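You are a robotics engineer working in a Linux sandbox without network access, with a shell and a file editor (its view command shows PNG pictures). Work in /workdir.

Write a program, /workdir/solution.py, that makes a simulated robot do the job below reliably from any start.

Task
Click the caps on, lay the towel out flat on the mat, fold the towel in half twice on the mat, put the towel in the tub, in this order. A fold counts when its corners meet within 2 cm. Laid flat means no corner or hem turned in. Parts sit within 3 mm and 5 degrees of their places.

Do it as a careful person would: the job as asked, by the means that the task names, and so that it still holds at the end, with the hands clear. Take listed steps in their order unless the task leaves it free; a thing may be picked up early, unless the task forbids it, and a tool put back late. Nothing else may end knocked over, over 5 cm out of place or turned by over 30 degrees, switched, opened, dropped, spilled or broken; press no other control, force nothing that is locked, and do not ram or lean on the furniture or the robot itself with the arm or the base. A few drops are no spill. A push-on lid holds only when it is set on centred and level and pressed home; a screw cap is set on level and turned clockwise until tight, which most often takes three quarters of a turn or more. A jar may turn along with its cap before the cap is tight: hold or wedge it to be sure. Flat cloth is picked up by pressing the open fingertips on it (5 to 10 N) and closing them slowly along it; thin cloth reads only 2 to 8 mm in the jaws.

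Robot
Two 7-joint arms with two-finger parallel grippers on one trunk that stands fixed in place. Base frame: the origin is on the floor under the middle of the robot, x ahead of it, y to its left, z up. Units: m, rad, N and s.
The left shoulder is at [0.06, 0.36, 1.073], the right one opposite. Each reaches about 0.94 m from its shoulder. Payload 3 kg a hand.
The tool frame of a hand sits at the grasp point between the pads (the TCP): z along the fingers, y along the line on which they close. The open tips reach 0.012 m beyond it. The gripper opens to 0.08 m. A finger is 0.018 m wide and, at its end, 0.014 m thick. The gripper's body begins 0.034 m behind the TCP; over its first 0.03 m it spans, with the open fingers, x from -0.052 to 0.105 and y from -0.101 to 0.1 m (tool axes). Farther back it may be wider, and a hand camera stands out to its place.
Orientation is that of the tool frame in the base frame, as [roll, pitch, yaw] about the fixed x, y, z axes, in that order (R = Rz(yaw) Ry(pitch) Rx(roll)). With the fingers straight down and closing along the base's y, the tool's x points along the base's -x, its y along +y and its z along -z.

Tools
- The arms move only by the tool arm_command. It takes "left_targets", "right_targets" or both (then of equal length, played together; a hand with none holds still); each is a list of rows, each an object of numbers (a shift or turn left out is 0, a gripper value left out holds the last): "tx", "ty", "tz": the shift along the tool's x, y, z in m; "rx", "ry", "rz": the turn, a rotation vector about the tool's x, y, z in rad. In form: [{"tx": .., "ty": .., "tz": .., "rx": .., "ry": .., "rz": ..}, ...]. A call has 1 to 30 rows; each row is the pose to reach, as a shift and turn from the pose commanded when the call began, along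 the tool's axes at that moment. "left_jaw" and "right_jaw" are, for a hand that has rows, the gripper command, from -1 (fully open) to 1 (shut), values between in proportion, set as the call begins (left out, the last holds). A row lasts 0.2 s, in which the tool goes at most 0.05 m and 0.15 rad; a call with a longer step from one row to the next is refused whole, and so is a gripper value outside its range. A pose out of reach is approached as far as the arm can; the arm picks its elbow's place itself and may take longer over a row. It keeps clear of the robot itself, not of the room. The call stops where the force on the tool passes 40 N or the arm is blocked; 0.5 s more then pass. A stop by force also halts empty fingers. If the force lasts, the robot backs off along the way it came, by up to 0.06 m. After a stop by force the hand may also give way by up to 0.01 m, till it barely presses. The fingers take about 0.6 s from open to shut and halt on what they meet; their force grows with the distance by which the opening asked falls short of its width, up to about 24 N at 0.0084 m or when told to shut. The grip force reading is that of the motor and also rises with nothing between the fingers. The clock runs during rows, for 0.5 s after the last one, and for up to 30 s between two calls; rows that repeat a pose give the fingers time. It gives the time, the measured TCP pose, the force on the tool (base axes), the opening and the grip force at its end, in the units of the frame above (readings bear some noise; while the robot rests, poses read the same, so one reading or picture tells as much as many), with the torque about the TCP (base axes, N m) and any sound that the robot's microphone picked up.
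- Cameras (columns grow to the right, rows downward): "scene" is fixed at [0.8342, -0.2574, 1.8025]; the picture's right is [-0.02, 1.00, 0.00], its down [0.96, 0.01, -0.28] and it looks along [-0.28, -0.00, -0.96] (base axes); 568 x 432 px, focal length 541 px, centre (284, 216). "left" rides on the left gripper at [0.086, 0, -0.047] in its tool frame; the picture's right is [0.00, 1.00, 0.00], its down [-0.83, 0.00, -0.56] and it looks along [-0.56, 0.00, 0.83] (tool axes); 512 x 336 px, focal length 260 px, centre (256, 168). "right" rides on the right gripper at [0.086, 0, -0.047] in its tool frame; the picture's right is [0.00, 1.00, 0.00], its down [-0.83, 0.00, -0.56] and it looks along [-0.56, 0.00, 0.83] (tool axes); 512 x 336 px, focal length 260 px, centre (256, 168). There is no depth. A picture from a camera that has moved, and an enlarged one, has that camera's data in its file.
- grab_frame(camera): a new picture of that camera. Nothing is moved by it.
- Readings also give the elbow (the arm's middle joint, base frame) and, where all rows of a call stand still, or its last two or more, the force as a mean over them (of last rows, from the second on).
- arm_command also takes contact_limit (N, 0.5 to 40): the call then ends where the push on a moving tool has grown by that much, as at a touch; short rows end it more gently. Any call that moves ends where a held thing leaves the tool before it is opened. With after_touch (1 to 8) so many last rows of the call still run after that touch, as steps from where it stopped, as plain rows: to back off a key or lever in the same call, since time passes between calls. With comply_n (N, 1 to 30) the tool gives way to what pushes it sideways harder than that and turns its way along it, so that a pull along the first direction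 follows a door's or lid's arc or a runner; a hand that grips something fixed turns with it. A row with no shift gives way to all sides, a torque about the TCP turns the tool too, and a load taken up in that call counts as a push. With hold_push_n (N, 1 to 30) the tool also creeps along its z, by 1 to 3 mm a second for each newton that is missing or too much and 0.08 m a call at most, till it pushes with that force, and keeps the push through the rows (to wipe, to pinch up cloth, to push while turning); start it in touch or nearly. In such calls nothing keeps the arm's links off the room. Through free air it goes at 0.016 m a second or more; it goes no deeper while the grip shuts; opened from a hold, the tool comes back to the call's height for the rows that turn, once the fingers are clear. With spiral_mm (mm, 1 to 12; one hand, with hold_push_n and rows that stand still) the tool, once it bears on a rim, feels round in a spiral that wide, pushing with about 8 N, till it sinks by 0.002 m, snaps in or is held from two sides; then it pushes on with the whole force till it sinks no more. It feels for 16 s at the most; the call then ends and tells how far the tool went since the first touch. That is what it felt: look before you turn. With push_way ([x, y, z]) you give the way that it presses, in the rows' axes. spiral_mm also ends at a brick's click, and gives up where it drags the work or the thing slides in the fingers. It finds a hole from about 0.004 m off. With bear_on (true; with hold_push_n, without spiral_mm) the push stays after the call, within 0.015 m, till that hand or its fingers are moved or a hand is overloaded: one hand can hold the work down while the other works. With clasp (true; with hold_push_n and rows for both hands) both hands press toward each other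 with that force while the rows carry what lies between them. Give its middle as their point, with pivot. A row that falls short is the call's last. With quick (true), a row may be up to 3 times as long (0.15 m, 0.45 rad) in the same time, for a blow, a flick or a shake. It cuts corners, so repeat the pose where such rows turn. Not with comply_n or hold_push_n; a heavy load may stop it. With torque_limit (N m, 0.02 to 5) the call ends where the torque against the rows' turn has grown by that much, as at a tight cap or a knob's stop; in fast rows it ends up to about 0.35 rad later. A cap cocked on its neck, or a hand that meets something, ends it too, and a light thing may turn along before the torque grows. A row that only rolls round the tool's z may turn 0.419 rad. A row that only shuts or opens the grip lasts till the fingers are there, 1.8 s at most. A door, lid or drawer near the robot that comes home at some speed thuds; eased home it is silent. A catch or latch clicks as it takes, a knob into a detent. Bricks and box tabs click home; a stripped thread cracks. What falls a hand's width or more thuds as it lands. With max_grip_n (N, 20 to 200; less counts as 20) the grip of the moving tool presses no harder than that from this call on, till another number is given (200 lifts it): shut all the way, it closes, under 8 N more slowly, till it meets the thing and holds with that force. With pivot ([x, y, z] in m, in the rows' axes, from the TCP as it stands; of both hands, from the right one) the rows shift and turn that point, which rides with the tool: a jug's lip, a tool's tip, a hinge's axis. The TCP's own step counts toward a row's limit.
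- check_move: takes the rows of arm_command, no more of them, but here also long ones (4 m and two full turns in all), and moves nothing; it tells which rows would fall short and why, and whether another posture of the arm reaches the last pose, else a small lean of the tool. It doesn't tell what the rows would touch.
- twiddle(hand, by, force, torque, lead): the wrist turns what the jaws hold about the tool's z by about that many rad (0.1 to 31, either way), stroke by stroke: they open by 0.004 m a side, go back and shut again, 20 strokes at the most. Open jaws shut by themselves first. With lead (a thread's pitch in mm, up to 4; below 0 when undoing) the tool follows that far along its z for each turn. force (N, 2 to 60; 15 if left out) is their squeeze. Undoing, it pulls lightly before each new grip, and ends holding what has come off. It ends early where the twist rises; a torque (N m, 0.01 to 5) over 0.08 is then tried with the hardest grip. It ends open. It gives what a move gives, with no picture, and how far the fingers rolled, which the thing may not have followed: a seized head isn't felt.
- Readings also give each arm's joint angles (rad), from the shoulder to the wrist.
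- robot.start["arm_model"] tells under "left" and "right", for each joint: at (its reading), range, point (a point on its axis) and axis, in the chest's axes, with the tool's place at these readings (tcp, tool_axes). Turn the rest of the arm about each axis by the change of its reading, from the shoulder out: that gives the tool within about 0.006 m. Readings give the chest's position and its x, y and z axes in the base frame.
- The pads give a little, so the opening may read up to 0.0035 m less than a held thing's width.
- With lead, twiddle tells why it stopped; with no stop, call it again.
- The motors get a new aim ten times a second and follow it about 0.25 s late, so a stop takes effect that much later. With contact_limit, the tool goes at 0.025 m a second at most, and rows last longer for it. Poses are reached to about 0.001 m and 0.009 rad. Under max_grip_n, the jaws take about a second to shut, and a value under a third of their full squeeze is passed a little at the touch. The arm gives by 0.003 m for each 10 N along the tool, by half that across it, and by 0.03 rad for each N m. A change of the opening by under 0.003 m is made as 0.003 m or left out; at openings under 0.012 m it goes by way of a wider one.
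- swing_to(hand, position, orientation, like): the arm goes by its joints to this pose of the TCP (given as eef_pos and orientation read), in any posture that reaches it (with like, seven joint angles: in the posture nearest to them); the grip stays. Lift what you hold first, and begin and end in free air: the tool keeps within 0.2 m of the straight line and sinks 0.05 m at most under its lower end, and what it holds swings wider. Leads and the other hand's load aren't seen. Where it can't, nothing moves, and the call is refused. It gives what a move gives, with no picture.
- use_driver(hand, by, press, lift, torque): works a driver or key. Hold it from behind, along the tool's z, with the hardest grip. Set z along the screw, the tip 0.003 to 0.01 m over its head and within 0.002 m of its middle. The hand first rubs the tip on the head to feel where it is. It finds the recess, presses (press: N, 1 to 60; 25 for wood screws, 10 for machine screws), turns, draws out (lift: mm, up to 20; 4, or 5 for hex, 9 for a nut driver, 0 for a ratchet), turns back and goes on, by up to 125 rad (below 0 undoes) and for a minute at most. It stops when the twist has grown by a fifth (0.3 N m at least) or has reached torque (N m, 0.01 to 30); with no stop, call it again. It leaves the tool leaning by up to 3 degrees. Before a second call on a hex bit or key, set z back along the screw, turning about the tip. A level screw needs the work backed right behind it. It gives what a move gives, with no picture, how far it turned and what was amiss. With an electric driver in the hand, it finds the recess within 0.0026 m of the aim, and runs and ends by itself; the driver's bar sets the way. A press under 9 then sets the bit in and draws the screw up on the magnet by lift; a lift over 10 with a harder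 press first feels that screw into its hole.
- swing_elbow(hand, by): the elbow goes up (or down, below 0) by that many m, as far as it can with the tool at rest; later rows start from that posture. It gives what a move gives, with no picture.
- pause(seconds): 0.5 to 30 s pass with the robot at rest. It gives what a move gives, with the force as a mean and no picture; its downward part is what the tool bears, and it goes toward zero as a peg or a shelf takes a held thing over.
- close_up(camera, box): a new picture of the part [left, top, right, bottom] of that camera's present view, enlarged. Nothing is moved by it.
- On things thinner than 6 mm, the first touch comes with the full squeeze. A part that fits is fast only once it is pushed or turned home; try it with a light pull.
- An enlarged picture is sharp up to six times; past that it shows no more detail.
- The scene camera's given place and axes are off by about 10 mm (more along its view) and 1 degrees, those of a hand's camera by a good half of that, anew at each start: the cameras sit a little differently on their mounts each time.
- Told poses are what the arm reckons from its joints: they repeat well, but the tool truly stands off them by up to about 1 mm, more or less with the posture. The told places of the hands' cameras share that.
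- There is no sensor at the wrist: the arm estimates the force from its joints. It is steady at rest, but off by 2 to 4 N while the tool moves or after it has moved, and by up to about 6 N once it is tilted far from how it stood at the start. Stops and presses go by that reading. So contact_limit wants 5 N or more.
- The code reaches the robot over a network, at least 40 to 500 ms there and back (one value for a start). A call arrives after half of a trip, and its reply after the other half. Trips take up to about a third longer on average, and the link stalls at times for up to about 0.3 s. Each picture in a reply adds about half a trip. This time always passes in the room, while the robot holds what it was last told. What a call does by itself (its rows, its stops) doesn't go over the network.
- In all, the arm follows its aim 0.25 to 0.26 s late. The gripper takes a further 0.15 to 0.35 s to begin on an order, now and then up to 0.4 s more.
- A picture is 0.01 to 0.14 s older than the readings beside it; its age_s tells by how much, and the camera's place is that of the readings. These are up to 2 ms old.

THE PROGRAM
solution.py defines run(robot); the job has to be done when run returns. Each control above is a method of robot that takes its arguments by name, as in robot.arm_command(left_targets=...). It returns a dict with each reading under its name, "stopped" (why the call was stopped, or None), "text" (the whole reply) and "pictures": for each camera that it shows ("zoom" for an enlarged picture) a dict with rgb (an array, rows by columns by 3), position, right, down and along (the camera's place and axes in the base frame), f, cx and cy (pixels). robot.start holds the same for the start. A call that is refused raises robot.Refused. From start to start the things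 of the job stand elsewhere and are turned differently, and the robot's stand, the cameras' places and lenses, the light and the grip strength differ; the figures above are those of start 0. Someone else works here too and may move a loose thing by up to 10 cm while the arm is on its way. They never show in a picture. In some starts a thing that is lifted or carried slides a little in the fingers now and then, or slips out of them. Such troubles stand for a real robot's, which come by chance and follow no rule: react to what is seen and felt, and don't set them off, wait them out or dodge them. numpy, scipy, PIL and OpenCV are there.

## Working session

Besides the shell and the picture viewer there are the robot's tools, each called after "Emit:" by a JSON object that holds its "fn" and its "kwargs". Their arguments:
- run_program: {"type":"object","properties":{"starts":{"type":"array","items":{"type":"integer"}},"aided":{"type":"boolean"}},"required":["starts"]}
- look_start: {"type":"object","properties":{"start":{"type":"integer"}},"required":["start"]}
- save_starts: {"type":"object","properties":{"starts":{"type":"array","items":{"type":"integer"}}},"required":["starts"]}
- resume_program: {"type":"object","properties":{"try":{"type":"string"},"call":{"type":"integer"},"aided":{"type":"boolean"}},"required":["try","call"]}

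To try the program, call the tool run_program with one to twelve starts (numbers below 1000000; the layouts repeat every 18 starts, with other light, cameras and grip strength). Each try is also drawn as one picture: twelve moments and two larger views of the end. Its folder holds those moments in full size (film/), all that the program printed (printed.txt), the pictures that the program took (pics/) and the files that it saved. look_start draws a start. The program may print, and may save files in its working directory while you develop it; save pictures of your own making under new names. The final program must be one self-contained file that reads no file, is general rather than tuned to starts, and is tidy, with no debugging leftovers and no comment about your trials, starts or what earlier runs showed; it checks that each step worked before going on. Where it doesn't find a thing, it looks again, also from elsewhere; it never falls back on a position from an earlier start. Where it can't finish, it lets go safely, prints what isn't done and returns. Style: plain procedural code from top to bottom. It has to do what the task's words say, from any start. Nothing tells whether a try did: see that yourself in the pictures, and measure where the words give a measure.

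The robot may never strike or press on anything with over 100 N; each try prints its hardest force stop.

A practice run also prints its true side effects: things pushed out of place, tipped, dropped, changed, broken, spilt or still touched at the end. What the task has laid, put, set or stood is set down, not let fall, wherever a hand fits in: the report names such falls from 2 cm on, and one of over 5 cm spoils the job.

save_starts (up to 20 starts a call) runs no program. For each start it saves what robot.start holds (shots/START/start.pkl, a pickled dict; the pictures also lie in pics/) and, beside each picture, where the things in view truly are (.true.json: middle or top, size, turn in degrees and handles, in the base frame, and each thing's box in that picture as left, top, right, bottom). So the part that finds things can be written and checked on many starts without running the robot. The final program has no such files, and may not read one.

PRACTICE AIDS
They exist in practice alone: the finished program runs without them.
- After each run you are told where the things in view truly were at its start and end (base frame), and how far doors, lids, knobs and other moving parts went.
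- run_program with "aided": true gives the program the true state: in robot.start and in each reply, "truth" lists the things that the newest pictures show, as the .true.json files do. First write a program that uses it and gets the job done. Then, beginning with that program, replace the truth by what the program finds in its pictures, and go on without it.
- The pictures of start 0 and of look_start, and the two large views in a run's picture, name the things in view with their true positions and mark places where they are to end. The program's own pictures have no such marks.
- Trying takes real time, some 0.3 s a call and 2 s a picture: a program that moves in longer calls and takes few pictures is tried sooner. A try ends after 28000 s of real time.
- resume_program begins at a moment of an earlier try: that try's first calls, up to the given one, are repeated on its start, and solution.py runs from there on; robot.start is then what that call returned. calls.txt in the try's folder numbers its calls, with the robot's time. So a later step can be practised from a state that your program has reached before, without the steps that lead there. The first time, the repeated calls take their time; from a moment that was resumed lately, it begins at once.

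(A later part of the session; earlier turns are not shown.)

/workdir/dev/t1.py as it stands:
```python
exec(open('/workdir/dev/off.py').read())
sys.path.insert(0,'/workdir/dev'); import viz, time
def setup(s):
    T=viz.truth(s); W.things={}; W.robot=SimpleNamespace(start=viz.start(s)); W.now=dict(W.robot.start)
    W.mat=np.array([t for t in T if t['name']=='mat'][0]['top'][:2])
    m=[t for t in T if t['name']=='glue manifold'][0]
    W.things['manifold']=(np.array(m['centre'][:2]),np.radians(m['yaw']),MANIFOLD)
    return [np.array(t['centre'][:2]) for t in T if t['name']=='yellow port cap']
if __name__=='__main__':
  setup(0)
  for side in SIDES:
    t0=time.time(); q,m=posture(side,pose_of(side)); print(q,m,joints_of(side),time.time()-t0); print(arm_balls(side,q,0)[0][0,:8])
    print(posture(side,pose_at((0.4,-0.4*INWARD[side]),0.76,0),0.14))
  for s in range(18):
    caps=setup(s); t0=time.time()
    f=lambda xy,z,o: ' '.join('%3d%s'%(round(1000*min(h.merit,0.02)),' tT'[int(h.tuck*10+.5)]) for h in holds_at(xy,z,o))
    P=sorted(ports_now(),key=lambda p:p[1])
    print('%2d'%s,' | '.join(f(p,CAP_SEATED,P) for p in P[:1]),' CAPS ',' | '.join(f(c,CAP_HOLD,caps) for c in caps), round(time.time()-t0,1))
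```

```bash
cd /workdir && cat dev/dev.py dev/zm.py dev/e0.py dev/w2.py dev/notes.sh
```

```text
# ---------------------------------------------------------------- development only
import time, json, pickle, os
np.set_printoptions(precision=4, suppress=True, linewidth=200)
class Log:
    def __init__(self, robot):
        self.r = robot; self.start = robot.start; self.Refused = robot.Refused; self.n = 0
        self.put('start', {}, robot.start)
    def put(self, name, kw, r):
        with open('log.jsonl', 'a') as f:
            f.write(json.dumps({'n': self.n, 'call': name, 'kw': kw, 'r': {k: v for k, v in r.items() if k not in ('pictures', 'text')}}, default=lambda o: np.asarray(o).tolist()) + '\n')
        if name == 'swing_to' and abs(np.array(r[kw['hand'] + '_joint angles']) - kw['like']).max() > 0.1: say('POSTURE', np.round(kw['like'], 2), np.round(r[kw['hand'] + '_joint angles'], 2))
        odd = [f'{k}: {v}' for k, v in r.items() if 'reach' in k or 'short' in k]
        if name != 'check_move' and ((r.get('stopped') and 'contact_limit' not in kw) or odd): say('ODD', (r.get('stopped') or '')[11:75], str(odd)[:90] if odd else '')
    def __getattr__(self, name):
        def f(**kw):
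            r = getattr(self.r, name)(**kw); self.n += 1; self.put(name, kw, r); return r
        return f
def tidy(x):
    if isinstance(x, SimpleNamespace): return '<' + ' '.join(f'{k}={tidy(v)}' for k, v in vars(x).items()) + '>'
    if isinstance(x, (tuple, list)): return '(' + ','.join(str(tidy(v)) for v in x) + ')'
    if isinstance(x, (bool, np.bool_)): return 'TF'[not x]
    if isinstance(x, (float, np.floating)): return '%.4g' % x
    if isinstance(x, np.ndarray): return np.round(x, 3)
    return x
def guarded(job):
    import traceback
    try: job()
    except Unfinished as e: say('UNFINISHED', e)
    except Exception: say('CRASH', traceback.format_exc()[-900:])
    keep()
def say(*a):
    with open('notes.txt', 'a') as f:
        print('[%d %.0fs]' % (getattr(getattr(W, 'robot', None), 'n', 0), getattr(W, 'now', {}).get('t', 0)), *[tidy(x) for x in a], file=f)
def thing(name):
    return [t for t in W.now.get('truth', []) if t['name'] == name]
def show(tag, side):
    say(tag, side[0], 'z%.1f' % ((pose_of(side)[2] - 0.752) * 1000), 'F%.1f' % W.now[side + '_contact_force'][2], 'gap%.1f' % (1000 * opening(side)), 'STOP' if W.now.get('stopped') else '')
def own(tag=''):
    t = thing('towel')
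    say('true', tag, ' '.join('(%d,%d,%d)' % tuple(c) for c in np.round((np.array(t[0]['own_corners']) - [*W.mat, TABLE]) * 1000)) + ' open %s' % t[0]['lies_open'] if t else None)
def which():
    L = {0: 0.663, 1: 0.4811, 2: 0.4093, 3: 0.4069, 4: 0.5888, 5: 0.5664, 6: 0.5196, 7: 0.4851, 8: 0.4822, 9: 0.4817, 10: 0.5131, 11: 0.4842, 12: 0.6504, 13: 0.6041, 14: 0.4091, 15: 0.5896, 16: 0.6065, 17: 0.6792}
    return min(L, key=lambda s: abs(L[s] - W.robot.start['left_eef_pos'][0]))
def keep():
    pickle.dump({k: v for k, v in vars(W).items() if k not in ('robot', 'now', 'view')}, open('state.pkl', 'wb'))
def quick_begin(robot, s=None):
    begin(Log(robot))
    s = which() if s is None else s
    f = f'/workdir/cache/{s}.pkl'
    if os.path.exists(f): vars(W).update(pickle.load(open(f, 'rb')))
    else:
        find_mat(); keep(); say('calibrated')
def last():
    return {k: v for k, v in W.last.items() if k != 'pictures'}
NPIC = [0]
def snap(tag, view, outline=None, marks=()):
    "top view with marks; x runs up, y runs left as the robot sees it"
    im = from_above(view, view.rgb, W.mat + [-0.3, -0.3], (0.56, 0.86), MAT_TOP + 0.002, CELL).copy()
    px = lambda p: tuple(int(v) for v in ((np.asarray(p)[:2] - W.mat + 0.3) / CELL)[::-1])
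    if outline is not None:
        for p in outline[::4]: cv2.circle(im, px(p), 0, (255, 255, 255), -1)
    for p in marks: cv2.circle(im, px(p), 4, (255, 255, 0), 1)
    im = im[::-1, ::-1].copy()
    t = thing('towel')
    for k, c in enumerate(t[0]['own_corners'] if t else []):
        q = np.array(px(c)); q = (im.shape[1] - 1 - int(q[0]), im.shape[0] - 1 - int(q[1]))
        cv2.circle(im, q, 2, (0, 255, 255), -1); cv2.putText(im, '%d:%d' % (k, round((c[2] - MAT_TOP) * 1000)), (q[0] + 4, q[1] - 4), 0, 0.45, (0, 255, 255), 1)
    NPIC[0] += 1
    cv2.imwrite('s%02d_%s.jpg' % (NPIC[0], tag), im[..., ::-1])
def brief(corners):
    return ' '.join('(%d,%d:%d)' % (*((c.xy - W.mat) * 1000), c.square * 100) for c in corners)
def resume_begin(robot, run):
    s = int(run.split('start')[1]) % 18
    log = Log(robot); now = dict(robot.start)
    first = json.loads(open(f'/workdir/runs/{run}/log.jsonl').readline())['r']
    log.start = pickle.load(open(f'/workdir/shots/{s}/start.pkl', 'rb'))
    begin(log); W.now.update({k: v for k, v in now.items()})
    vars(W).update(pickle.load(open(f'/workdir/runs/{run}/state.pkl', 'rb')))
def peek(tag, side, xy, half=0.05, z=0.745):
    "enlarged picture round a point"
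    v = close_look(side, [[xy[0] + a, xy[1] + b, z] for a in (-half, half) for b in (-half, half)], 2)
    NPIC[0] += 1
    cv2.imwrite('s%02d_%s.jpg' % (NPIC[0], tag), v.rgb[..., ::-1])
    return v
def true_corners():
    return np.array(thing('towel')[0]['own_corners'])
def variant():
    for k in range(20):
        try: os.mkdir(f'/workdir/dev/lock{k}'); return k
        except FileExistsError: pass
def replay(run, numbers):
    L = [json.loads(l) for l in open(f'/workdir/runs/{run}/log.jsonl')]
    for n in numbers:
        if L[n]['call'] not in ('grab_frame', 'close_up'): call(L[n]['call'], **L[n]['kw'])
def true_things():
    T = [t for c in ('scene', 'left', 'right') for t in json.load(open(f'/workdir/shots/{which()}/pics/000_{c}.true.json'))['things']]
    m = [t for t in T if t['name'] == 'glue manifold'][0]
    W.things['manifold'] = (np.array(m['centre'][:2]), np.radians(m['yaw']), MANIFOLD)
    W.things['tub'] = (W.mat + [-0.1, 0.325], 0.0, TUB)
def tcorner(k):
    C = true_corners()[:, :2]
    return C[k], unit(C[k - 2] - C[k])
def tstate(tag, k):
    if not thing('towel'): return say(tag, 'unseen')
    C = true_corners()
    say(tag, 'k%d' % k, 'sides %d %d diag %d z %d' % tuple(1000 * v for v in (*(np.linalg.norm(C[k, :2] - C[(k + j) % 4, :2]) for j in (1, 3, 2)), C[k, 2] - MAT_TOP)), ((C[k, :2] - W.mat) * 1000).round())
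def meet(tag):
    if not thing('towel'): return say(tag, 'unseen')
    C = true_corners(); own(tag)
    say('   dist', [int(1000 * np.linalg.norm(C[i] - C[j])) for i, j in itertools.combinations(range(4), 2)])
def side_view(tag, side, xy, yaw=0.0, d=0.25, half=0.12):
    travel(side, looking(side, xy, yaw, d, 0.7), 0.08); peek(tag, side, xy, half)
def strip_truth():
    C = true_corners()[:, :2]
    order = np.argsort(C[:, 1]); right, left = C[order[:2]].mean(0), C[order[2:]].mean(0)
    along = unit(left - right); ahead = -left_of(along)
    return (left + right) / 2, along, ahead
def watch(tag, xy, half=0.16, z=0.8, side='left'):
    v = close_look(side, [[xy[0] + a, xy[1] + b, c] for a in (-half, half) for b in (-half, half) for c in (0.74, z)], 2)
    NPIC[0] += 1; cv2.imwrite('s%02d_%s.jpg' % (NPIC[0], tag), v.rgb[..., ::-1]); meet(tag)
def lay_by_one(pose, last, way, drag=0.16, length=0.145):
    first = last - drag * way
    return [pose_at(xy, z, pose[3]) for xy, z, _ in laying(first, last, length)]
def flip_way(start, end, scoop, tilt, beyond=0.005):
    along = unit(end - start)
    held, goal = start + (scoop - 0.006) * along, end - (scoop - 0.006 - beyond) * along
    up = (0.29 - 2 * scoop + 0.012) / 0.202
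    for tuck, half in itertools.product((0.0, 0.12), (-0.5, 0.5)):
        yaw = in_yaw_range("right", start, heading(along) + half * np.pi)
        way = [pose_at(held - scoop / 2 * along, TOUCH + 0.0012, yaw, 0.05 * along), pose_at(held, TOUCH + 0.0012, yaw, 0.05 * along)]
        way += [pose_at(held + part * (goal - held), TOUCH + (z * up if z > 0.04 else z), yaw, -t * along)
                for part, z, t in ((0.05, 0.05, 0.0), (0.23, 0.1, 0.3), (0.49, 0.115, 0.5), (0.77, 0.085, 0.5), (0.95, 0.04, min(0.45, tilt + 0.2)), (1.0, 0.012, tilt))]
        joints = posture("right", way[0], tuck)[0]
        space = min(clearance("right", joints, scoop)[0], way_room({"right": way}, {"right": joints[0]}))
        if space > -0.009: say("space", space); return SimpleNamespace(way=way, tuck=tuck, along=along)
        say('space', space)
def do_scoop(pose, along, scoop, tuck=0.0):
    go_above({"right": pose}, scoop, tuck)
    bear_down({"right": pose}, 0.003)
    for left in (2 / 3, 1 / 3, 0.0):
        move({"right": pose_of("right") + [*(scoop / 6 * along), 0, 0, 0, 0]}, step=0.002, gaps={"right": left * scoop}, max_grip_n=200)
    set_jaws(["right"], 0.0, max_grip_n=20); show('scooped', 'right')
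def top_view(tag, xy):
    outline = see_folded(xy); peek(tag, 'right', xy, 0.11); meet(tag); return outline
def slant(tag, xy, yaw=0.0):
    travel('right', looking('right', xy, yaw, 0.24, 0.9), 0.08); peek(tag, 'right', xy, 0.09)
def flip(scoop, across, tilt):
    look('right'); hem, along, ahead = strip_truth()
    start, end = hem + across * ahead - 0.146 * along, hem + across * ahead + 0.146 * along
    plan = flip_way(start, end, scoop, tilt)
    do_scoop(plan.way[0], plan.along, scoop, plan.tuck); peek('scoop', 'right', start, 0.09); meet('scoop')
    move({"right": plan.way[2:-1]}, step=0.02, rest=1); move({"right": plan.way[-1]}, step=0.01)
    peek('landed', 'right', end, 0.3); meet('landed')
    set_jaws(["right"], 0.04, max_grip_n=200)
    move({"right": pose_of("right") + [*(0.01 * plan.along), 0.05, 0, 0, 0]})
    W.towel = hem + 0.072 * ahead + 0.073 * along
    return hem, along, ahead
def corner_carry(xy, inward, to, way_out, bite=0.028, flip=False):
    corner = SimpleNamespace(xy=xy, inward=inward, angle=np.pi / 2, square=1.0)
    grip = [g for g in grips_at('right', corner, bite) if g.across][0]
    say('grip', grip.pose, pinch('right', grip)); peek('stack', 'right', xy + 0.1 * inward, 0.12); meet('stack')
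    p = grip.pose
    move({'right': [pose_at(p[:2] + a * inward, z, p[3]) for a, z in ((0.01, 0.8), (0.05, 0.88), (0.07, 0.97))]}, step=0.02, rest=2)
    return p
def sides_of(outline):
    f = frame_of(outline); return np.linalg.norm(f - np.roll(f, 1, 0), axis=1)
def job():
    see_tub()
    ends = spread_towel(); keep()
    if not first_fold(ends): raise Unfinished('fold 1')
    strip = match_hems(); keep()
    if not strip: raise Unfinished('match')
    side = second_fold(strip)
    if not side: raise Unfinished('fold 2')
    outline = see_folded(W.towel); snap('fold2', W.view, outline); meet('FOLD2'); say('sides', sides_of(outline)); peek('fold2', 'right', W.towel, 0.1)
    C = true_corners()[:, :2]; order = np.argsort(true_corners()[:, 2])
    low = np.mean([strip.tips[side]], 0); k = np.argsort(np.linalg.norm(W.C1 - low, axis=1))
    shift = C[k[:2]].mean(0) - C[k[2:]].mean(0); say('shift', shift)
    if np.linalg.norm(shift) > 0.006:
        at = W.towel + [W.at, 0.0]; say('at', at - W.mat)
        stroke({'right': np.array([[*at, 0.0015], [*(at + shift), 0.0015]])}, np.array([1.0, 0]))
        outline = see_folded(W.towel); meet('SLID2'); say('sides', sides_of(outline)); peek('slid2', 'right', W.towel, 0.1)
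    ends = {k: v[::-1] for k, v in named(frame_of(outline)).items()}; xy = ends[side][1]
    corner = SimpleNamespace(xy=xy, inward=unit(unit(ends[side][0] - xy) + unit(ends[OTHER[side]][1] - xy)), angle=np.pi / 2, square=1.0)
    if not put_in_tub(corner): raise Unfinished('tub')
    outline = see_folded(W.towel); meet('TUB'); say('sides', sides_of(outline)); peek('tub', 'right', W.towel, 0.11)
_sf = second_fold
def second_fold(strip):
    W.C1 = true_corners()[:, :2]
    return _sf(strip)
def run(robot):
    v = variant()
    quick_begin(robot); true_things()
    W.towel = W.mat + [0.12, 0.33]; W.rounds = 11; W.inside = (0.014, 0.028)[v % 2]; W.extra = (0.002, 0.006)[v // 2 % 2]; W.ease = 0.002; W.bias = 0.003; W.drag = 0.18
    W.beyond = 0.005; W.tilt = (0.3, 0.15, 0.45)[v % 3]; W.at = (0.045, 0.0)[v // 3 % 2]
    say('inside', W.inside, 'extra', W.extra, 'tilt', W.tilt, 'at', W.at)
    guarded(job)
#!/bin/bash
for d in "$@"; do echo == ${d#runs/}; grep -v "POSTURE\|\] lay 0.001" $d/notes.txt | grep -v "${SKIP:-zzzz}" | grep "${ONLY:-.}" | sed 's/^\[\([0-9]*\) [0-9]*s\]/\1/; s/  */ /g; s/\b0\.\([0-9]\)/.\1/g' | cut -c1-${CUT:-125}; done
```

```bash
cd /workdir && cat src/b_caps.py && cat dev/t7.py | head -60 && cat dev/t19.py && cat runs/060_start10/printed.txt
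```

```text
# ---------------------------------------------------------------- finding caps and ports

CAP_RADIUS = 0.010
CAP_HEIGHT = 0.017
PORT_TOP = 0.7875
CAP_HOLD = 0.757                # height of the TCP at a cap on the table
CAP_SEATED = 0.7925             # and with that cap home on its port
LEANS = (0.0, 0.2, -0.2, 0.35, -0.35, 0.5)
PORT_PLACES = 0.038 * np.array([-1.5, -0.5, 0.5, 1.5])
MANIFOLD = np.array([[-0.075, 0.075, -0.02, 0.02, 0.77],
                     *([place - 0.01, place + 0.01, -0.01, 0.01, 0.793] for place in PORT_PLACES)])


def yellow(view):
    """Where a picture shows the yellow of the caps or the brass of the ports."""
    r, g, b = channels(view)
    return (np.minimum(r, g) - b > 0.22 * np.maximum(r, g) + 4) & (g > 0.68 * r) & (g < 1.1 * r)


def disc_mean(image, radius, inner=0.0):
    """The mean of an image over a disc or ring (in cells) round each point."""
    span = np.arange(-int(radius), int(radius) + 1)
    distance = np.hypot(*np.meshgrid(span, span))
    kernel = np.float32((distance <= radius) & (distance >= inner))
    return cv2.filter2D(np.float32(image), -1, kernel / kernel.sum(), borderType=cv2.BORDER_CONSTANT)


def cylinder_mask(view, xy, low, high, radius):
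    """The pixels that an upright cylinder covers."""
    rim = xy + radius * toward(np.linspace(0, 2 * np.pi, 16, endpoint=False)).T
    pixels = project(view, np.vstack([np.c_[rim, [z] * 16] for z in (low, high)]))
    mask = np.zeros(view.rgb.shape[:2], np.uint8)
    return cv2.fillConvexPoly(mask, cv2.convexHull(np.int32(np.clip(pixels, -1e4, 1e4) * 8)), 1, shift=3) > 0


def find_bore(view, near, within=0.004):
    """The middle of an open port's dark bore near a point, or None."""
    cell, half = 0.00025, within + 0.008
    corner = near - half
    r, g, _ = channels(view)
    light = from_above(view, r + g, corner, (2 * half,) * 2, PORT_TOP, cell)
    core, rim = disc_mean(light, 0.002 / cell), disc_mean(light, 0.0062 / cell, 0.0046 / cell)
    offsets = np.stack(np.indices(light.shape), -1) * cell - half
    darkness = np.where(np.linalg.norm(offsets, axis=-1) < within, core / (rim + 1), 9)
    best = np.unravel_index(darkness.argmin(), light.shape)
    if darkness[best] > 0.6 or core[best] == 0:
        return None
    middle = offsets[best]
    for _ in range(3):
        inside = np.linalg.norm(offsets - middle, axis=-1) < 0.0046
        middle = offsets[inside & (light < 0.7 * core[best] + 0.3 * rim[best])].mean(0)
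    return near + middle


def row_of_ports(spots):
    """The places of four evenly spaced ports that lie nearest to four spots."""
    return np.mean(spots, 0) + np.outer(PORT_PLACES, unit(PORT_PLACES @ spots))


def find_ports(view):
    """Find the manifold as an evenly spaced row of four yellow spots; tells which ports are open."""
    cell, corner = 0.001, W.mat + [-0.3, -0.42]
    spots = from_above(view, np.float32(yellow(view)), corner, (0.56, 0.5), PORT_TOP - 0.008, cell)
    score = cv2.GaussianBlur(disc_mean(spots, 9) - disc_mean(spots, 20, 14), (0, 0), 2)
    peaks = corner + cell * np.argwhere((score == cv2.dilate(score, np.ones((21, 21)))) & (score > 0.15))
    best, least = None, 0.006
    for a, b in itertools.combinations(peaks, 2):
        spots = peaks[np.linalg.norm(row_of_ports([a, a, b, b])[:, None] - peaks, axis=-1).argmin(1)]
        misfit = np.linalg.norm(row_of_ports(spots) - spots, axis=1).max()
        if "manifold" in W.things:
            misfit += min(0.002, 0.1 * np.linalg.norm(spots.mean(0) - W.things["manifold"][0])) - 0.002
        if misfit < least:
            best, least = spots, misfit
    if best is None:
        return None
    bores = [find_bore(view, spot, 0.005) for spot in best]
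    places = np.array([spot if bore is None else bore for spot, bore in zip(best, bores)])
    is_open = np.array([bore is not None for bore in bores])
    along = unit(PORT_PLACES @ places)
    middle = np.average(places - np.outer(PORT_PLACES, along), 0, 1 + 4 * is_open)
    W.things["manifold"] = (middle, heading(along), MANIFOLD)
    return is_open


def ports_now():
    middle, yaw, _ = W.things["manifold"]
    return middle + np.outer(PORT_PLACES, toward(yaw))


def find_caps(view, middle, reach, cell):
    """The loose caps within reach of a point: where a cap's foot and its top would both be yellow."""
    mask = yellow(view)
    for port in ports_now():
        mask &= ~cylinder_mask(view, port, 0.768, 0.793, 0.0115)
    if has_cap():
        tcp = measured("right")[0]
        mask &= ~cylinder_mask(view, tcp[:2], tcp[2] - 0.02, tcp[2] + 0.005, 0.018)
    corner, score = middle - reach - 0.014, 0.0
    for z in (TABLE + 0.001, TABLE + CAP_HEIGHT - 0.002):
        plane = from_above(view, np.float32(mask), corner, (2 * reach + 0.028,) * 2, z, cell)
        score += disc_mean(plane, 0.0095 / cell) - 0.2 * disc_mean(plane, 0.013 / cell, 0.011 / cell)
    places = corner + cell * np.stack(np.indices(score.shape), -1)
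    offsets = places - W.mat
    score[(abs(places - middle).max(-1) > reach) | (offsets[..., 0] > 0.2)
          | ((offsets[..., 0] > 0.135) & (abs(offsets[..., 1] + 0.27) < 0.06))] = 0
    caps = []
    while score.max() > 1.4:
        near = np.linalg.norm(places - places[np.unravel_index(score.argmax(), score.shape)], axis=-1)
        caps.append(places[(near < 0.004) & (score > score.max() - 0.03)].mean(0))
        score[near < 0.017] = 0
    return caps


# ---------------------------------------------------------------- capping

def survey():
    """Look over the right part of the bench; returns the open ports and the loose caps."""
    caps, is_open = [], None
    for offset, yaw, distance, slant in (((-0.03, -0.24), 0.0, 0.34, 0.2), ((-0.03, -0.26), -1.4, 0.33, 0.4),
                                         ((0.0, -0.12), 0.3, 0.4, 0.4)):
        travel("right", looking("right", W.mat + offset, yaw, distance, slant))
        view = look("right")
        if find_ports(view) is None:
            continue
        seen = find_ports(close_look("right", np.c_[ports_now(), [PORT_TOP] * 4], 20))
        is_open = is_open if seen is None else seen
        caps += [xy for xy in find_caps(view, W.mat + [-0.05, -0.12], 0.3, 0.001)
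                 if all(np.linalg.norm(xy - cap) > 0.012 for cap in caps)]
        if is_open is not None and len(caps) + has_cap() == is_open.sum():
            break
    if is_open is None:
        raise Unfinished("the manifold was not found")
    return list(ports_now()[is_open]), caps


def has_cap():
    return 0.015 < opening("right") < 0.023


def holding(hold, above=0.0):
    """The pose of the right hand for a hold on a cap: it leans about its closing line."""
    return pose_at(hold.xy - hold.shy * toward(hold.yaw), hold.z + 0.006 * abs(hold.lean) + above,
                   hold.yaw, hold.lean * toward(hold.yaw))


def holds_at(xy, z, others, shy=0.0):
    """For each lean, the roomiest hold on a cap among others; `shy` keeps the pads back from its middle."""
    post = np.array([[-0.008, 0.008, -0.008, 0.008, TABLE + CAP_HEIGHT if z < 0.77 else 0.793]])
    things = [(other, 0.0, post) for other in others if np.linalg.norm(other - xy) > 0.01]
    if z < 0.77:
        things.append(W.things["manifold"])
    best = []
    for lean in LEANS:
        options = []
        for tuck in (0.0, 0.1, 0.2):
            holds = [SimpleNamespace(xy=xy, z=z, shy=shy, lean=lean, yaw=yaw, tuck=tuck)
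                     for yaw in np.arange(-2.9, 3.0, 0.125)]
            for hold, space in zip(holds, room("right", [holding(hold) for hold in holds], 0.034, things, tuck)):
                hold.merit = min(space, 0.012) - 0.0005 * abs(hold.yaw) - 0.004 * abs(lean) - 0.007 * tuck
            options += holds
        best.append(max(options, key=lambda hold: hold.merit))
    return best


def go_over(hold, above, gap=None):
    travel("right", holding(hold), gap, 0.825, hold.tuck, above)


def take_cap(hold):
    """Look at a cap from close by and grip it; tells whether it is in the fingers."""
    go_over(hold, 0.06, 0.034)
    seen = find_caps(close_look("right", [[*hold.xy, 0.75]], 70), hold.xy, 0.005, 0.00025)
    say('seen', [xy - hold.xy for xy in seen])
    if not seen or abs(seen[0] - hold.xy).max() > 0.0045:
        return False
    hold.xy = seen[0]
    if not move({"right": [holding(hold, 0.04), holding(hold)]}, step=0.005, contact_limit=8):
        stand(["right"], gap=0.0, max_grip_n=200)
    show('took', 'right')
    move({"right": holding(hold, 0.06)}, step=0.025, gaps=None if has_cap() else {"right": 0.034})
    return has_cap()


def let_go_of_cap():
    stand(["right"], gap=0.03)
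    move({"right": raised(pose_of("right"), 0.04)})


def set_cap_down(taken, caps):
    """Stand the cap that is in the fingers on a free place of the mat."""
    spots = [W.mat + (x, y) for x in (0.0, -0.08, 0.06) for y in (-0.08, -0.03, 0.02)]
    spot = max(spots, key=lambda xy: min(0.14, *np.linalg.norm(np.array([*caps, *ports_now()]) - xy, axis=1)))
    hold = holds_at(spot, taken.z, caps)[LEANS.index(taken.lean)]
    go_over(hold, 0.02)
    move({"right": holding(hold, -0.003)}, step=0.002, contact_limit=5)
    let_go_of_cap()


def press_down(**options):
    stand(["right"], 10, hold_push_n=26, push_way=(-measured("right")[1][2]).tolist(), **options)
    show('pressed %s %d' % (options, W.snaps), 'right')


def push_cap_on(hold):
    """Find the port's bore from close by, set the held cap on it and press until it snaps."""
    go_over(hold, 0.033)
    bore = find_bore(close_look("right", [[*hold.xy, PORT_TOP]], 45), hold.xy, 0.008)
    say('bore', None if bore is None else bore - hold.xy)
    if bore is None or not has_cap():
        return
    hold.xy, snaps = bore, W.snaps
    if move({"right": [holding(hold, 0.018), holding(hold, -0.008)]}, step=0.002, contact_limit=7):
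        show('touch %d' % W.snaps, 'right')
        if pose_of("right")[2] > holding(hold, 0.006)[2]:
            press_down(spiral_mm=4)
        if W.snaps == snaps and pose_of("right")[2] < holding(hold, 0.006)[2]:
            press_down()
    if W.snaps > snaps:
        let_go_of_cap()
    else:
        move({"right": holding(hold, 0.04)}, step=0.01)


def press_caps_home():
    """Press on every cap with shut fingertips."""
    for port in ports_now():
        hold = max(holds_at(port, 0.805, ports_now()), key=lambda hold: hold.merit)
        go_over(hold, 0.02, 0.0)
        if move({"right": holding(hold, -0.007)}, step=0.002, contact_limit=7):
            press_down()
        move({"right": holding(hold, 0.025)})


def cap_the_ports():
    taken = None
    park("left")
    for _ in range(16):
        ports, caps = survey()
        say('survey', len(ports), np.array(caps).round(3).tolist(), W.snaps, has_cap())
        if has_cap():
            set_cap_down(taken, caps)
            continue
        if not ports or not caps:
            break
        sets = holds_at(min(ports, key=lambda xy: xy[1]), CAP_SEATED, ports_now())
        enough = min(0.003, max(hold.merit for hold in sets) - 0.002)
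        pairs = [pair for cap in caps for pair in zip(holds_at(cap, CAP_HOLD, caps), sets)]
        taken, seat = max(pairs, key=lambda pair: min(pair[0].merit, pair[1].merit) + 0.1 * pair[0].merit)
        hemmed_in = [cap for cap in caps if abs(cap - W.mat).max() > 0.13]
        if not hemmed_in or (taken.merit > 0.002 and seat.merit > enough):
            say('plan', taken, seat)
            if take_cap(taken):
                push_cap_on(seat)
        else:
            taken = max((hold for cap in hemmed_in for shy in (0.0, 0.004)
                         for hold in holds_at(cap, CAP_HOLD + 0.004, caps, shy)), key=lambda hold: hold.merit)
            say('aside', taken)
            if take_cap(taken):
                set_cap_down(taken, caps)
    if ports:
        raise Unfinished(f"{len(ports)} of the ports have no cap")
    if W.snaps < len(PORT_PLACES):
        press_caps_home()
exec(open('/workdir/dev/t1.py').read().split("if __name__")[0])
NAMES=['wall','counter','cthings','press','leaflet','bell','fbase','stem','news','burnt','ret','tray']
def worst(side, joints, gap):
    centres, radii = arm_balls(side, joints, gap)
    out=[]
    for b,n in zip(BENCH,NAMES):
        g=np.array([box_gap(centres[:,k:k+1]-[*W.mat,0], radii[k:k+1], b[None]) for k in range(len(radii))])
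        k,r=np.unravel_index(g.argmin(),g.shape); out.append((round(g.min(),3),n,int(k),int(r)))
    g=((centres[...,2]-radii)[:,:-6]-TABLE+0.004).T; k,r=np.unravel_index(g.argmin(),g.shape); out.append((round(g.min(),3),'table',int(k),int(r)))
    for n,(middle,yaw,boxes) in W.things.items():
        turn = Rotation.from_rotvec([0, 0, yaw]).as_matrix()
        c=(centres - [*middle, 0]) @ turn
        g=np.array([box_gap(c[:,k:k+1], radii[k:k+1], boxes) for k in range(len(radii))])
        k,r=np.unravel_index(g.argmin(),g.shape); out.append((round(g.min(),3),n,int(k),int(r)))
    return [(float(a),b,c,d) for a,b,c,d in sorted(out)[:3] if a<0.01]
def explain(ways, starts):
    paths={}
    for side, way in ways.items():
        path = [starts[side][None]]; misses=[]
        for start, end in zip(way, way[1:]):
            leg, miss = followed(side, path[-1][-1], start, end); misses.append(round(miss,3))
            path.append(leg[np.linspace(0, len(leg) - 1, 7, dtype=int)[1:]])
        paths[side] = np.vstack(path)
        print('   ',side, misses if max(misses)>0.002 else '', worst(side, paths[side], 0.03))
    if len(paths)==2:
        r=room_between(paths); print('    between',r.min().round(3),r.argmin())
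def prep(s):
    setup(s); W.things['tub']=(W.mat+[-0.1,0.325],0.0,TUB); W.towel=W.mat
    for side in SIDES: W.now[side+'_joint angles']=posture(side,parking(side))[0][0]
C=lambda x,y,a: SimpleNamespace(xy=W.mat+[x,y],inward=toward(a),square=1)
if __name__=='__main__':
  for s in (1,4,0):
    prep(s)
    for name,a,b,hem in (('kite',C(0.12,0.39,-1.8),C(0.15,0.09,2.3),False),('near',C(-0.14,0.15,-0.78),C(-0.14,-0.135,0.78),True),('far',C(0.14,0.15,-2.36),C(0.14,-0.135,2.36),True)):
        print(s,name)
        for side,c in zip(SIDES,(a,b)):
            for half in (0.5,-0.5):
                xy=c.xy+0.016*c.inward
                yaw=in_yaw_range(side,xy,heading(c.inward)+half*np.pi)
                p=pose_at(xy,TOUCH,yaw); q,m=posture(side,p)
                print('  ',side,round(yaw,2),m.round(3),q[0].round(2),worst(side,q,0.045))
exec(open("/workdir/dev/t7.py").read().rsplit("if __"+"name__",1)[0])
def cfg(c, sep, yl, ll, yr, lr, tuck, tl, z=0.0):
    P={'left':pose_at(c-[sep/2,0],TOUCH+z+0.007*ll,yl,(ll,0)),'right':pose_at(c+[sep/2,0],TOUCH+z+0.007*lr,yr,(-lr,0))}
    J={};sp=[]
    for side in SIDES:
        j,m=posture(side,P[side],tuck if side=='right' else tl); J[side]=j; sp.append(int(1000*np.where(m<0.001,clearance(side,j,0.056),-0.099)[0]))
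    return (*sp,int(1000*room_between(J)[0]))
for s in (0,4,17):
    prep(s); c=W.mat+[-0.08,0.02]
    for yl,yr in ((0,np.pi),(-np.pi,np.pi),(0,0)):
      for ll in (0.3,0.45):
        print(s,'%.1f %.1f'%(yl,yr),ll,[min(cfg(c,0.13,yl,ll,yr,lr,t,tl)) for lr in (0.0,0.15,0.3) for t,tl in ((0,0),(0.12,0),(0,-0.12),(0,0.12))])
```

```bash
cd /workdir && cat runs/060_start10/notes.txt && ls runs/060_start10 && cat runs/059_start10/notes.txt; ls runs | tail -20; cat dev/grid.py dev/mont.py
```

```text
[1 268s] hem [-0.153  0.034] width 0.1452
[5 276s] true hem (-152,-111,3) (-148,-114,2) (-148,184,2) (-150,182,3) open 0.51
[5 276s]    dist (5,295,293,298,296,3)
[8 282s] push l z5.5 F2.0 gap55.4 
[11 285s] true hem (-152,-105,4) (-148,-114,2) (-148,184,2) (-149,176,4) open 0.51
[11 285s]    dist (10,289,281,298,290,8)
[12 285s] left sees -0.002002 0.02771
[18 300s] shut l z4.4 F2.0 gap3.2 
[18 300s] shut r z4.7 F6.3 gap3.2 
[20 303s] true hung (-145,-81,41) (-144,-67,31) (-148,-66,31) (-143,-64,39) open 0.08
[20 303s]    dist (17,18,17,4,8,9)
[24 310s] true FOLD2 (-150,-31,5) (-148,-34,2) (-146,-19,3) (-143,-17,2) open 0.26
[24 310s]    dist (4,12,15,15,17,3)
[25 310s] true right (-150,-31,5) (-148,-34,2) (-146,-19,3) (-143,-17,2) open 0.26
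[25 310s]    dist (4,12,15,15,17,3)
[27 310s] edge [-0.082  0.114] -0.003218
[30 316s] down l z6.4 F3.8 gap50.0 
[30 316s] down r z6.3 F8.4 gap50.0 
[35 324s] scooped l z5.6 F3.8 gap10.1 
[35 324s] scooped r z5.3 F7.0 gap6.5 
[36 324s] true scooped (-142,-41,4) (-138,-46,2) (-140,-32,2) (-143,-17,2) open 0.22
[36 324s]    dist (6,9,24,14,29,15)
[36 324s] room -0.02825
[38 331s] true over (-164,375,81) (-164,355,59) (-162,357,66) (-153,356,68) open 0.07
[38 331s]    dist (29,23,25,7,14,9)
[40 335s] true in (-160,378,9) (-176,362,5) (-166,360,5) (-154,366,5) open 0.21
[40 335s]    dist (22,19,14,10,22,13)
[48 348s] true TUB (-160,377,9) (-175,361,5) (-166,359,5) (-154,365,5) open 0.26
[48 348s]    dist (22,19,14,9,21,13)
calls.txt
film
film.png
hem1.pkl
hem2.pkl
log.jsonl
notes.txt
pics
printed.txt
s01_hem.jpg
s02_hem.jpg
s03_down.jpg
s04_hung.jpg
s05_FOLD2.jpg
s06_right.jpg
s07_down2.jpg
s08_scooped.jpg
s09_over.jpg
s10_in.jpg
s11_tub.jpg
solution.py
state.pkl
[1 268s] POSTURE [-0.19 -0.27  0.36  2.85 -0.37 -0.   -2.6 ] [-0.14 -0.26  0.28  2.84 -0.48  0.02 -2.51]
[4 273s] POSTURE [0.29 0.04 0.02 2.02 0.09 1.36 0.28] [0.11 0.04 0.21 2.03 0.08 1.35 0.29]
[9 282s] strip ([-0.148  0.181],[-0.149 -0.109]) (-0.001972,0.001303)
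[9 282s] true strip (-152,-111,3) (-148,-114,2) (-148,184,2) (-150,182,3) open 0.51
[9 282s]    dist (5,295,293,298,296,3)
[17 298s] stroke l y-1.6 l0.0 F[-5. -1.  5.] r y1.6 l0.0 F[-2.  1.  4.]
[28 315s] POSTURE [ 0.01 -0.02 -0.    2.1   0.    1.36  0.01] [ 0.15 -0.02 -0.13  2.1   0.    1.36  0.02]
[30 318s] strip ([-0.148  0.181],[-0.147 -0.112]) (-0.0009057,-0.0007366)
[30 318s] true strip (-141,-111,5) (-148,-114,2) (-148,184,2) (-139,181,4) open 0.52
[30 318s]    dist (8,295,292,298,295,9)
[31 318s] hem [-0.154  0.034] width 0.1471
[37 332s] true above (-141,-111,5) (-148,-114,2) (-148,184,2) (-139,181,4) open 0.52
[37 332s]    dist (8,295,292,298,295,9)
[42 337s] true down (-141,-111,5) (-148,-114,2) (-148,184,2) (-139,181,4) open 0.52
[42 337s]    dist (8,295,292,298,295,9)
[42 337s] down l z4.1 F1.7 gap55.8 
[42 337s] down r z5.0 F7.4 gap55.8 
[44 342s] true shut (-144,-97,5) (-151,-102,2) (-153,168,2) (-143,168,4) open 0.47
[44 342s]    dist (9,265,265,270,270,10)
[44 342s] shut l z5.3 F3.4 gap3.6 
[44 342s] shut r z5.1 F5.5 gap2.2 
[46 344s] true up60 (-148,-73,4) (-155,-78,2) (-152,146,2) (-141,146,4) open 0.4
[46 344s]    dist (8,219,219,224,224,11)
[48 347s] true hung (-134,-40,38) (-143,-27,31) (-143,-21,33) (-134,-19,35) open 0.09
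[48 347s]    dist (17,21,21,6,12,9)
[50 351s] true laid (-146,21,8) (-150,18,4) (-145,27,3) (-136,29,2) open 0.25
[50 351s]    dist (6,7,14,10,17,9)
[58 370s] true FOLD2 (-146,27,10) (-148,20,4) (-145,27,3) (-136,29,2) open 0.27
[58 370s]    dist (9,7,12,7,15,9)
[63 377s] POSTURE [0.4  0.11 0.03 1.95 0.12 1.36 0.39] [0.27 0.1  0.17 1.95 0.11 1.36 0.4 ]
[69 386s] true top (-146,27,10) (-148,20,4) (-145,27,3) (-136,29,2) open 0.27
[69 386s]    dist (9,7,12,7,15,9)
049_start11
049_start12
049_start13
049_start14
049_start16
049_start2
049_start4
049_start6
049_start8
050_start10
051_start10
052_start10
053_start10
054_start10
055_start10
056_start10
057_start10
058_start10
059_start10
060_start10
import sys, glob, re
from PIL import Image, ImageDraw
run, pat, cols, w = sys.argv[1], sys.argv[2], int(sys.argv[3]), int(sys.argv[4])
only = [int(a) for a in sys.argv[5:]]
dirs = sorted(glob.glob(f'/workdir/runs/{run}_start*'), key=lambda d: int(d.split('start')[1]))
dirs = [d for d in dirs if not only or int(d.split('start')[1]) in only]
h = int(w * 0.72)
M = Image.new('RGB', (w * cols, h * len(dirs)))
for r, d in enumerate(dirs):
    for c, f in enumerate([f for f in sorted(glob.glob(d + '/s[0-9]*.jpg')) if re.search(pat, f.split('/')[-1])][:cols]):
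        i = Image.open(f).convert('RGB')
        if i.size == (860, 560): i = i.crop((60, 20, 810, 560))
        s = min(w / i.width, h / i.height); i = i.resize((int(i.width * s), int(i.height * s)), Image.LANCZOS)
        t = d.split('start')[1] + '/' + f.split('/')[-1][1:-4]; D = ImageDraw.Draw(i); D.rectangle([0, 0, 6 * len(t) + 4, 12], fill=0); D.text((2, 0), t, fill=(255, 255, 0))
        M.paste(i, (w * c, h * r))
M.save('/workdir/pics/m.png')
import sys, glob
from PIL import Image, ImageDraw
def mont(files,out,cols=3,scale=1.0):
    ims=[Image.open(f).convert('RGB') for f in files]
    if scale > 10:   # fit every picture into a cell this wide
        w=int(scale); h=int(scale*0.655); ims=[i.resize((int(i.width*min(w/i.width,h/i.height)),int(i.height*min(w/i.width,h/i.height))),Image.LANCZOS) for i in ims]
    else:
        w=int(max(i.width for i in ims)*scale); h=int(max(i.height for i in ims)*scale); ims=[i.resize((int(i.width*scale),int(i.height*scale)),Image.LANCZOS) for i in ims]
    rows=(len(ims)+cols-1)//cols
    M=Image.new('RGB',(w*cols,h*rows))
    for k,(i,f) in enumerate(zip(ims,files)):
        d=ImageDraw.Draw(i); t='/'.join(f.split('/')[-3:]).replace('pics/','').replace('runs/','').replace('_start','/').replace('.jpg','')
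        d.rectangle([0,0,6*len(t)+4,12],fill=(0,0,0)); d.text((2,0),t,fill=(255,255,0))
        M.paste(i,(w*(k%cols),h*(k//cols)))
    M.save(out)
if __name__=='__main__':
    cols=int(sys.argv[1]); scale=float(sys.argv[2])
    mont(sys.argv[3:],'/workdir/pics/m.png',cols,scale)
```

```bash
cd /workdir && bash dev/notes.sh runs/049_start4 runs/049_start1 | head -70; python3 dev/grid.py 049 'flat' 4 400 1 4 13 14
```

```text
== 049_start4
0 inside .028 extra .002 tilt .45 at 0
2 tub [-.1 .32] .001531 ([-.101 .325])
9 SEEN .263 [136. 136. 180. 167.] [211. 229.] [18. 9. 13. 22.] (180,385:74) (82,198:0) (47,235:0) (135,361:0) (87,346:0) (216
9 true (97,287,1) (77,212,3) (64,239,19) (178,388,1) open .28
16 pinch X [-0. 2.] 0 lean0.0 l z0.2 F1.7 gap2.3 
22 SEEN .588 [193. 249. 347. 224.] [253. 437.] [31. 27. 45. 16.] (116,370:0) (-13,7:82) (169,240:0) (-70,156:0) (105,70:0)
22 true (53,162,2) (-15,5,4) (52,208,1) (124,389,18) open .57
22 pair (4,1) ((2.037,-1.9),(0,<x=(-.1,.14) y=.08 lean=0 back=0 length=.2 slack=0>))
29 ODD row 1 (right hand): the force on the tool passed its limit at 40 
30 ridge 1.5 r z3.4 F4.7 gap2.3 
31 hang .333
39 SEEN .547 [274. 264. 272. 264.] [380. 380.] [ 7. 8. 14. 157.] (148,235:0) (152,-106:2) (96,-123:39) (-64,74:64) (155,211:0
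39 true (-67,76,8) (93,-124,7) (-19,25,2) (140,258,21) open .52
39 pair (1,10) ((-1.573,-.1283),(0,<x=(.18,-.145) y=0 lean=0 back=1 length=.265 slack=.01>))
47 pinch X [ 2. -2.] 0 lean0.0 r z2.1 F-.5 gap2.3 
51 hang .274
64 SEEN .929 [268. 294. 290. 272.] [408. 385.] [4. 4. 4. 7.] 
64 true (-158,-140,10) (124,-149,5) (126,149,4) (-158,140,4) open .91
72 stroke l y-.8 l0.4 F[-1. -1. 1.] r y-.8 l0.0 F[ 2. 8. 23.]
73 drawn 1
85 SEEN .938 [275. 291. 284. 273.] [391. 404.] [1. 2. 1. 2.] 
85 true (-159,-153,2) (115,-148,3) (127,147,3) (-160,136,6) open .92
93 ODD row 13 (right hand): the force on the tool passed its limit at 4 
93 stroke l y-2.4 l0.0 F[ 0. -1. 0.] r y0.8 l0.1 F[ 2. -1. 1.]
94 drawn 0
106 SEEN .997 [289. 291. 292. 292.] [417. 406.] [17. 0. 4. 2.] 
106 true (-171,-141,2) (116,-149,4) (115,150,5) (-166,131,2) open .99
114 ODD row 11 (right hand): the force on the tool passed its limit at 4 
114 stroke l y-.8 l0.2 F[-4. -0. 2.] r y-.8 l0.0 F[-0. -2. -1.]
115 drawn 1
124 SEEN 1.010 [291. 294. 293. 293.] [416. 411.] [18. 1. 3. 1.] 
124 true (-177,-139,2) (117,-148,5) (118,152,4) (-166,131,2) open 1.0
132 stroke l y-2.4 l0.0 F[ 1. -1. 2.] r y0.8 l0.0 F[1. 2. 3.]
133 drawn 0
145 SEEN 1.007 [291. 293. 293. 291.] [416. 409.] [17. 0. 2. 1.] 
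145 true (-177,-139,2) (117,-148,3) (117,151,4) (-166,131,2) open 1.0
153 ODD row 11 (right hand): the force on the tool passed its limit at 4 
153 stroke l y-.8 l0.2 F[ 0. -0. 0.] r y-.8 l0.0 F[ 0. -1. 4.]
154 drawn 1
166 SEEN 1.008 [291. 293. 292. 291.] [416. 409.] [17. 1. 3. 1.] 
166 true (-178,-139,2) (117,-148,3) (118,151,4) (-166,131,2) open 1.0
166 pair (1,10) ((1.195,-.8316),(0,<x=(-.2,.12) y=0 lean=0 back=1 length=.265 slack=.01>))
174 pinch X [2. 3.] 0 lean0.6 l z4.1 F1.1 gap1.6 
182 pinch X [ 1. -1.] 0 lean0.0 r z1.8 F0.6 gap2.0 
185 hang .288
201 SEEN .991 [294. 283. 287. 293.] [407. 411.] [9. 2. 6. 6.] 
201 true (-158,-145,2) (126,-138,3) (131,148,15) (-155,144,2) open .98
209 stroke l y-2.3 l0.0 F[-0. -2. 3.] r y0.8 l0.0 F[-4. 4. 7.]
210 drawn 0
222 SEEN 1.003 [293. 285. 288. 296.] [413. 409.] [7. 2. 5. 2.] 
222 true (-157,-145,2) (137,-140,2) (131,149,13) (-157,148,2) open .99
230 ODD row 10 (right hand): the force on the tool passed its limit at 4 
230 stroke l y-.8 l0.4 F[-1. 0. 3.] r y-.8 l0.0 F[-0. -0. 1.]
231 drawn 1
240 true last (-157,-145,2) (137,-140,2) (134,152,8) (-157,148,2) open .99
240 UNFINISHED the towel does not lie flat
== 049_start1
0 inside .028 extra .006 tilt .45 at 0
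2 tub [-.1 .32] -.005498 ([-.1 .325])
9 SEEN .273 [173. 179. 148. 142.] [234. 222.] [10. 34. 18. 23.] (161,224:0) (139,427:76) (98,240:0) (91,353:0) (76,269:0) (23
9 true (119,307,1) (126,248,40) (129,244,34) (140,431,1) open .28
16 pinch X [3. 3.] 0 lean0.0 l z0.5 F0.9 gap2.3 
22 SEEN .368 [358. 356. 74. 135.] [374. 367.] [ 4. 42. 38. 43.] (120,321:0) (-80,5:76) (-39,168:0) (15,25:0) (-91,90:0) (128,
22 true (-4,132,2) (-81,3,2) (45,155,2) (137,340,14) open .36
22 pair (4,1) ((1.8,-2.19),(0,<x=(-.1,.14) y=.08 lean=0 back=0 length=.2 slack=0>))
29 ridge 1.5 r z3.3 F5.0 gap2.5 
30 hang .325
38 SEEN .541 [176. 349. 263. 201.] [285. 388.] [ 5. 16. 84. 0.] (154,-107:21) (83,-103:0) (-71,72:78) (146,227:0) (47,-76:0) 
38 true (-73,73,2) (80,-104,2) (-22,21,2) (139,256,16) open .51
```

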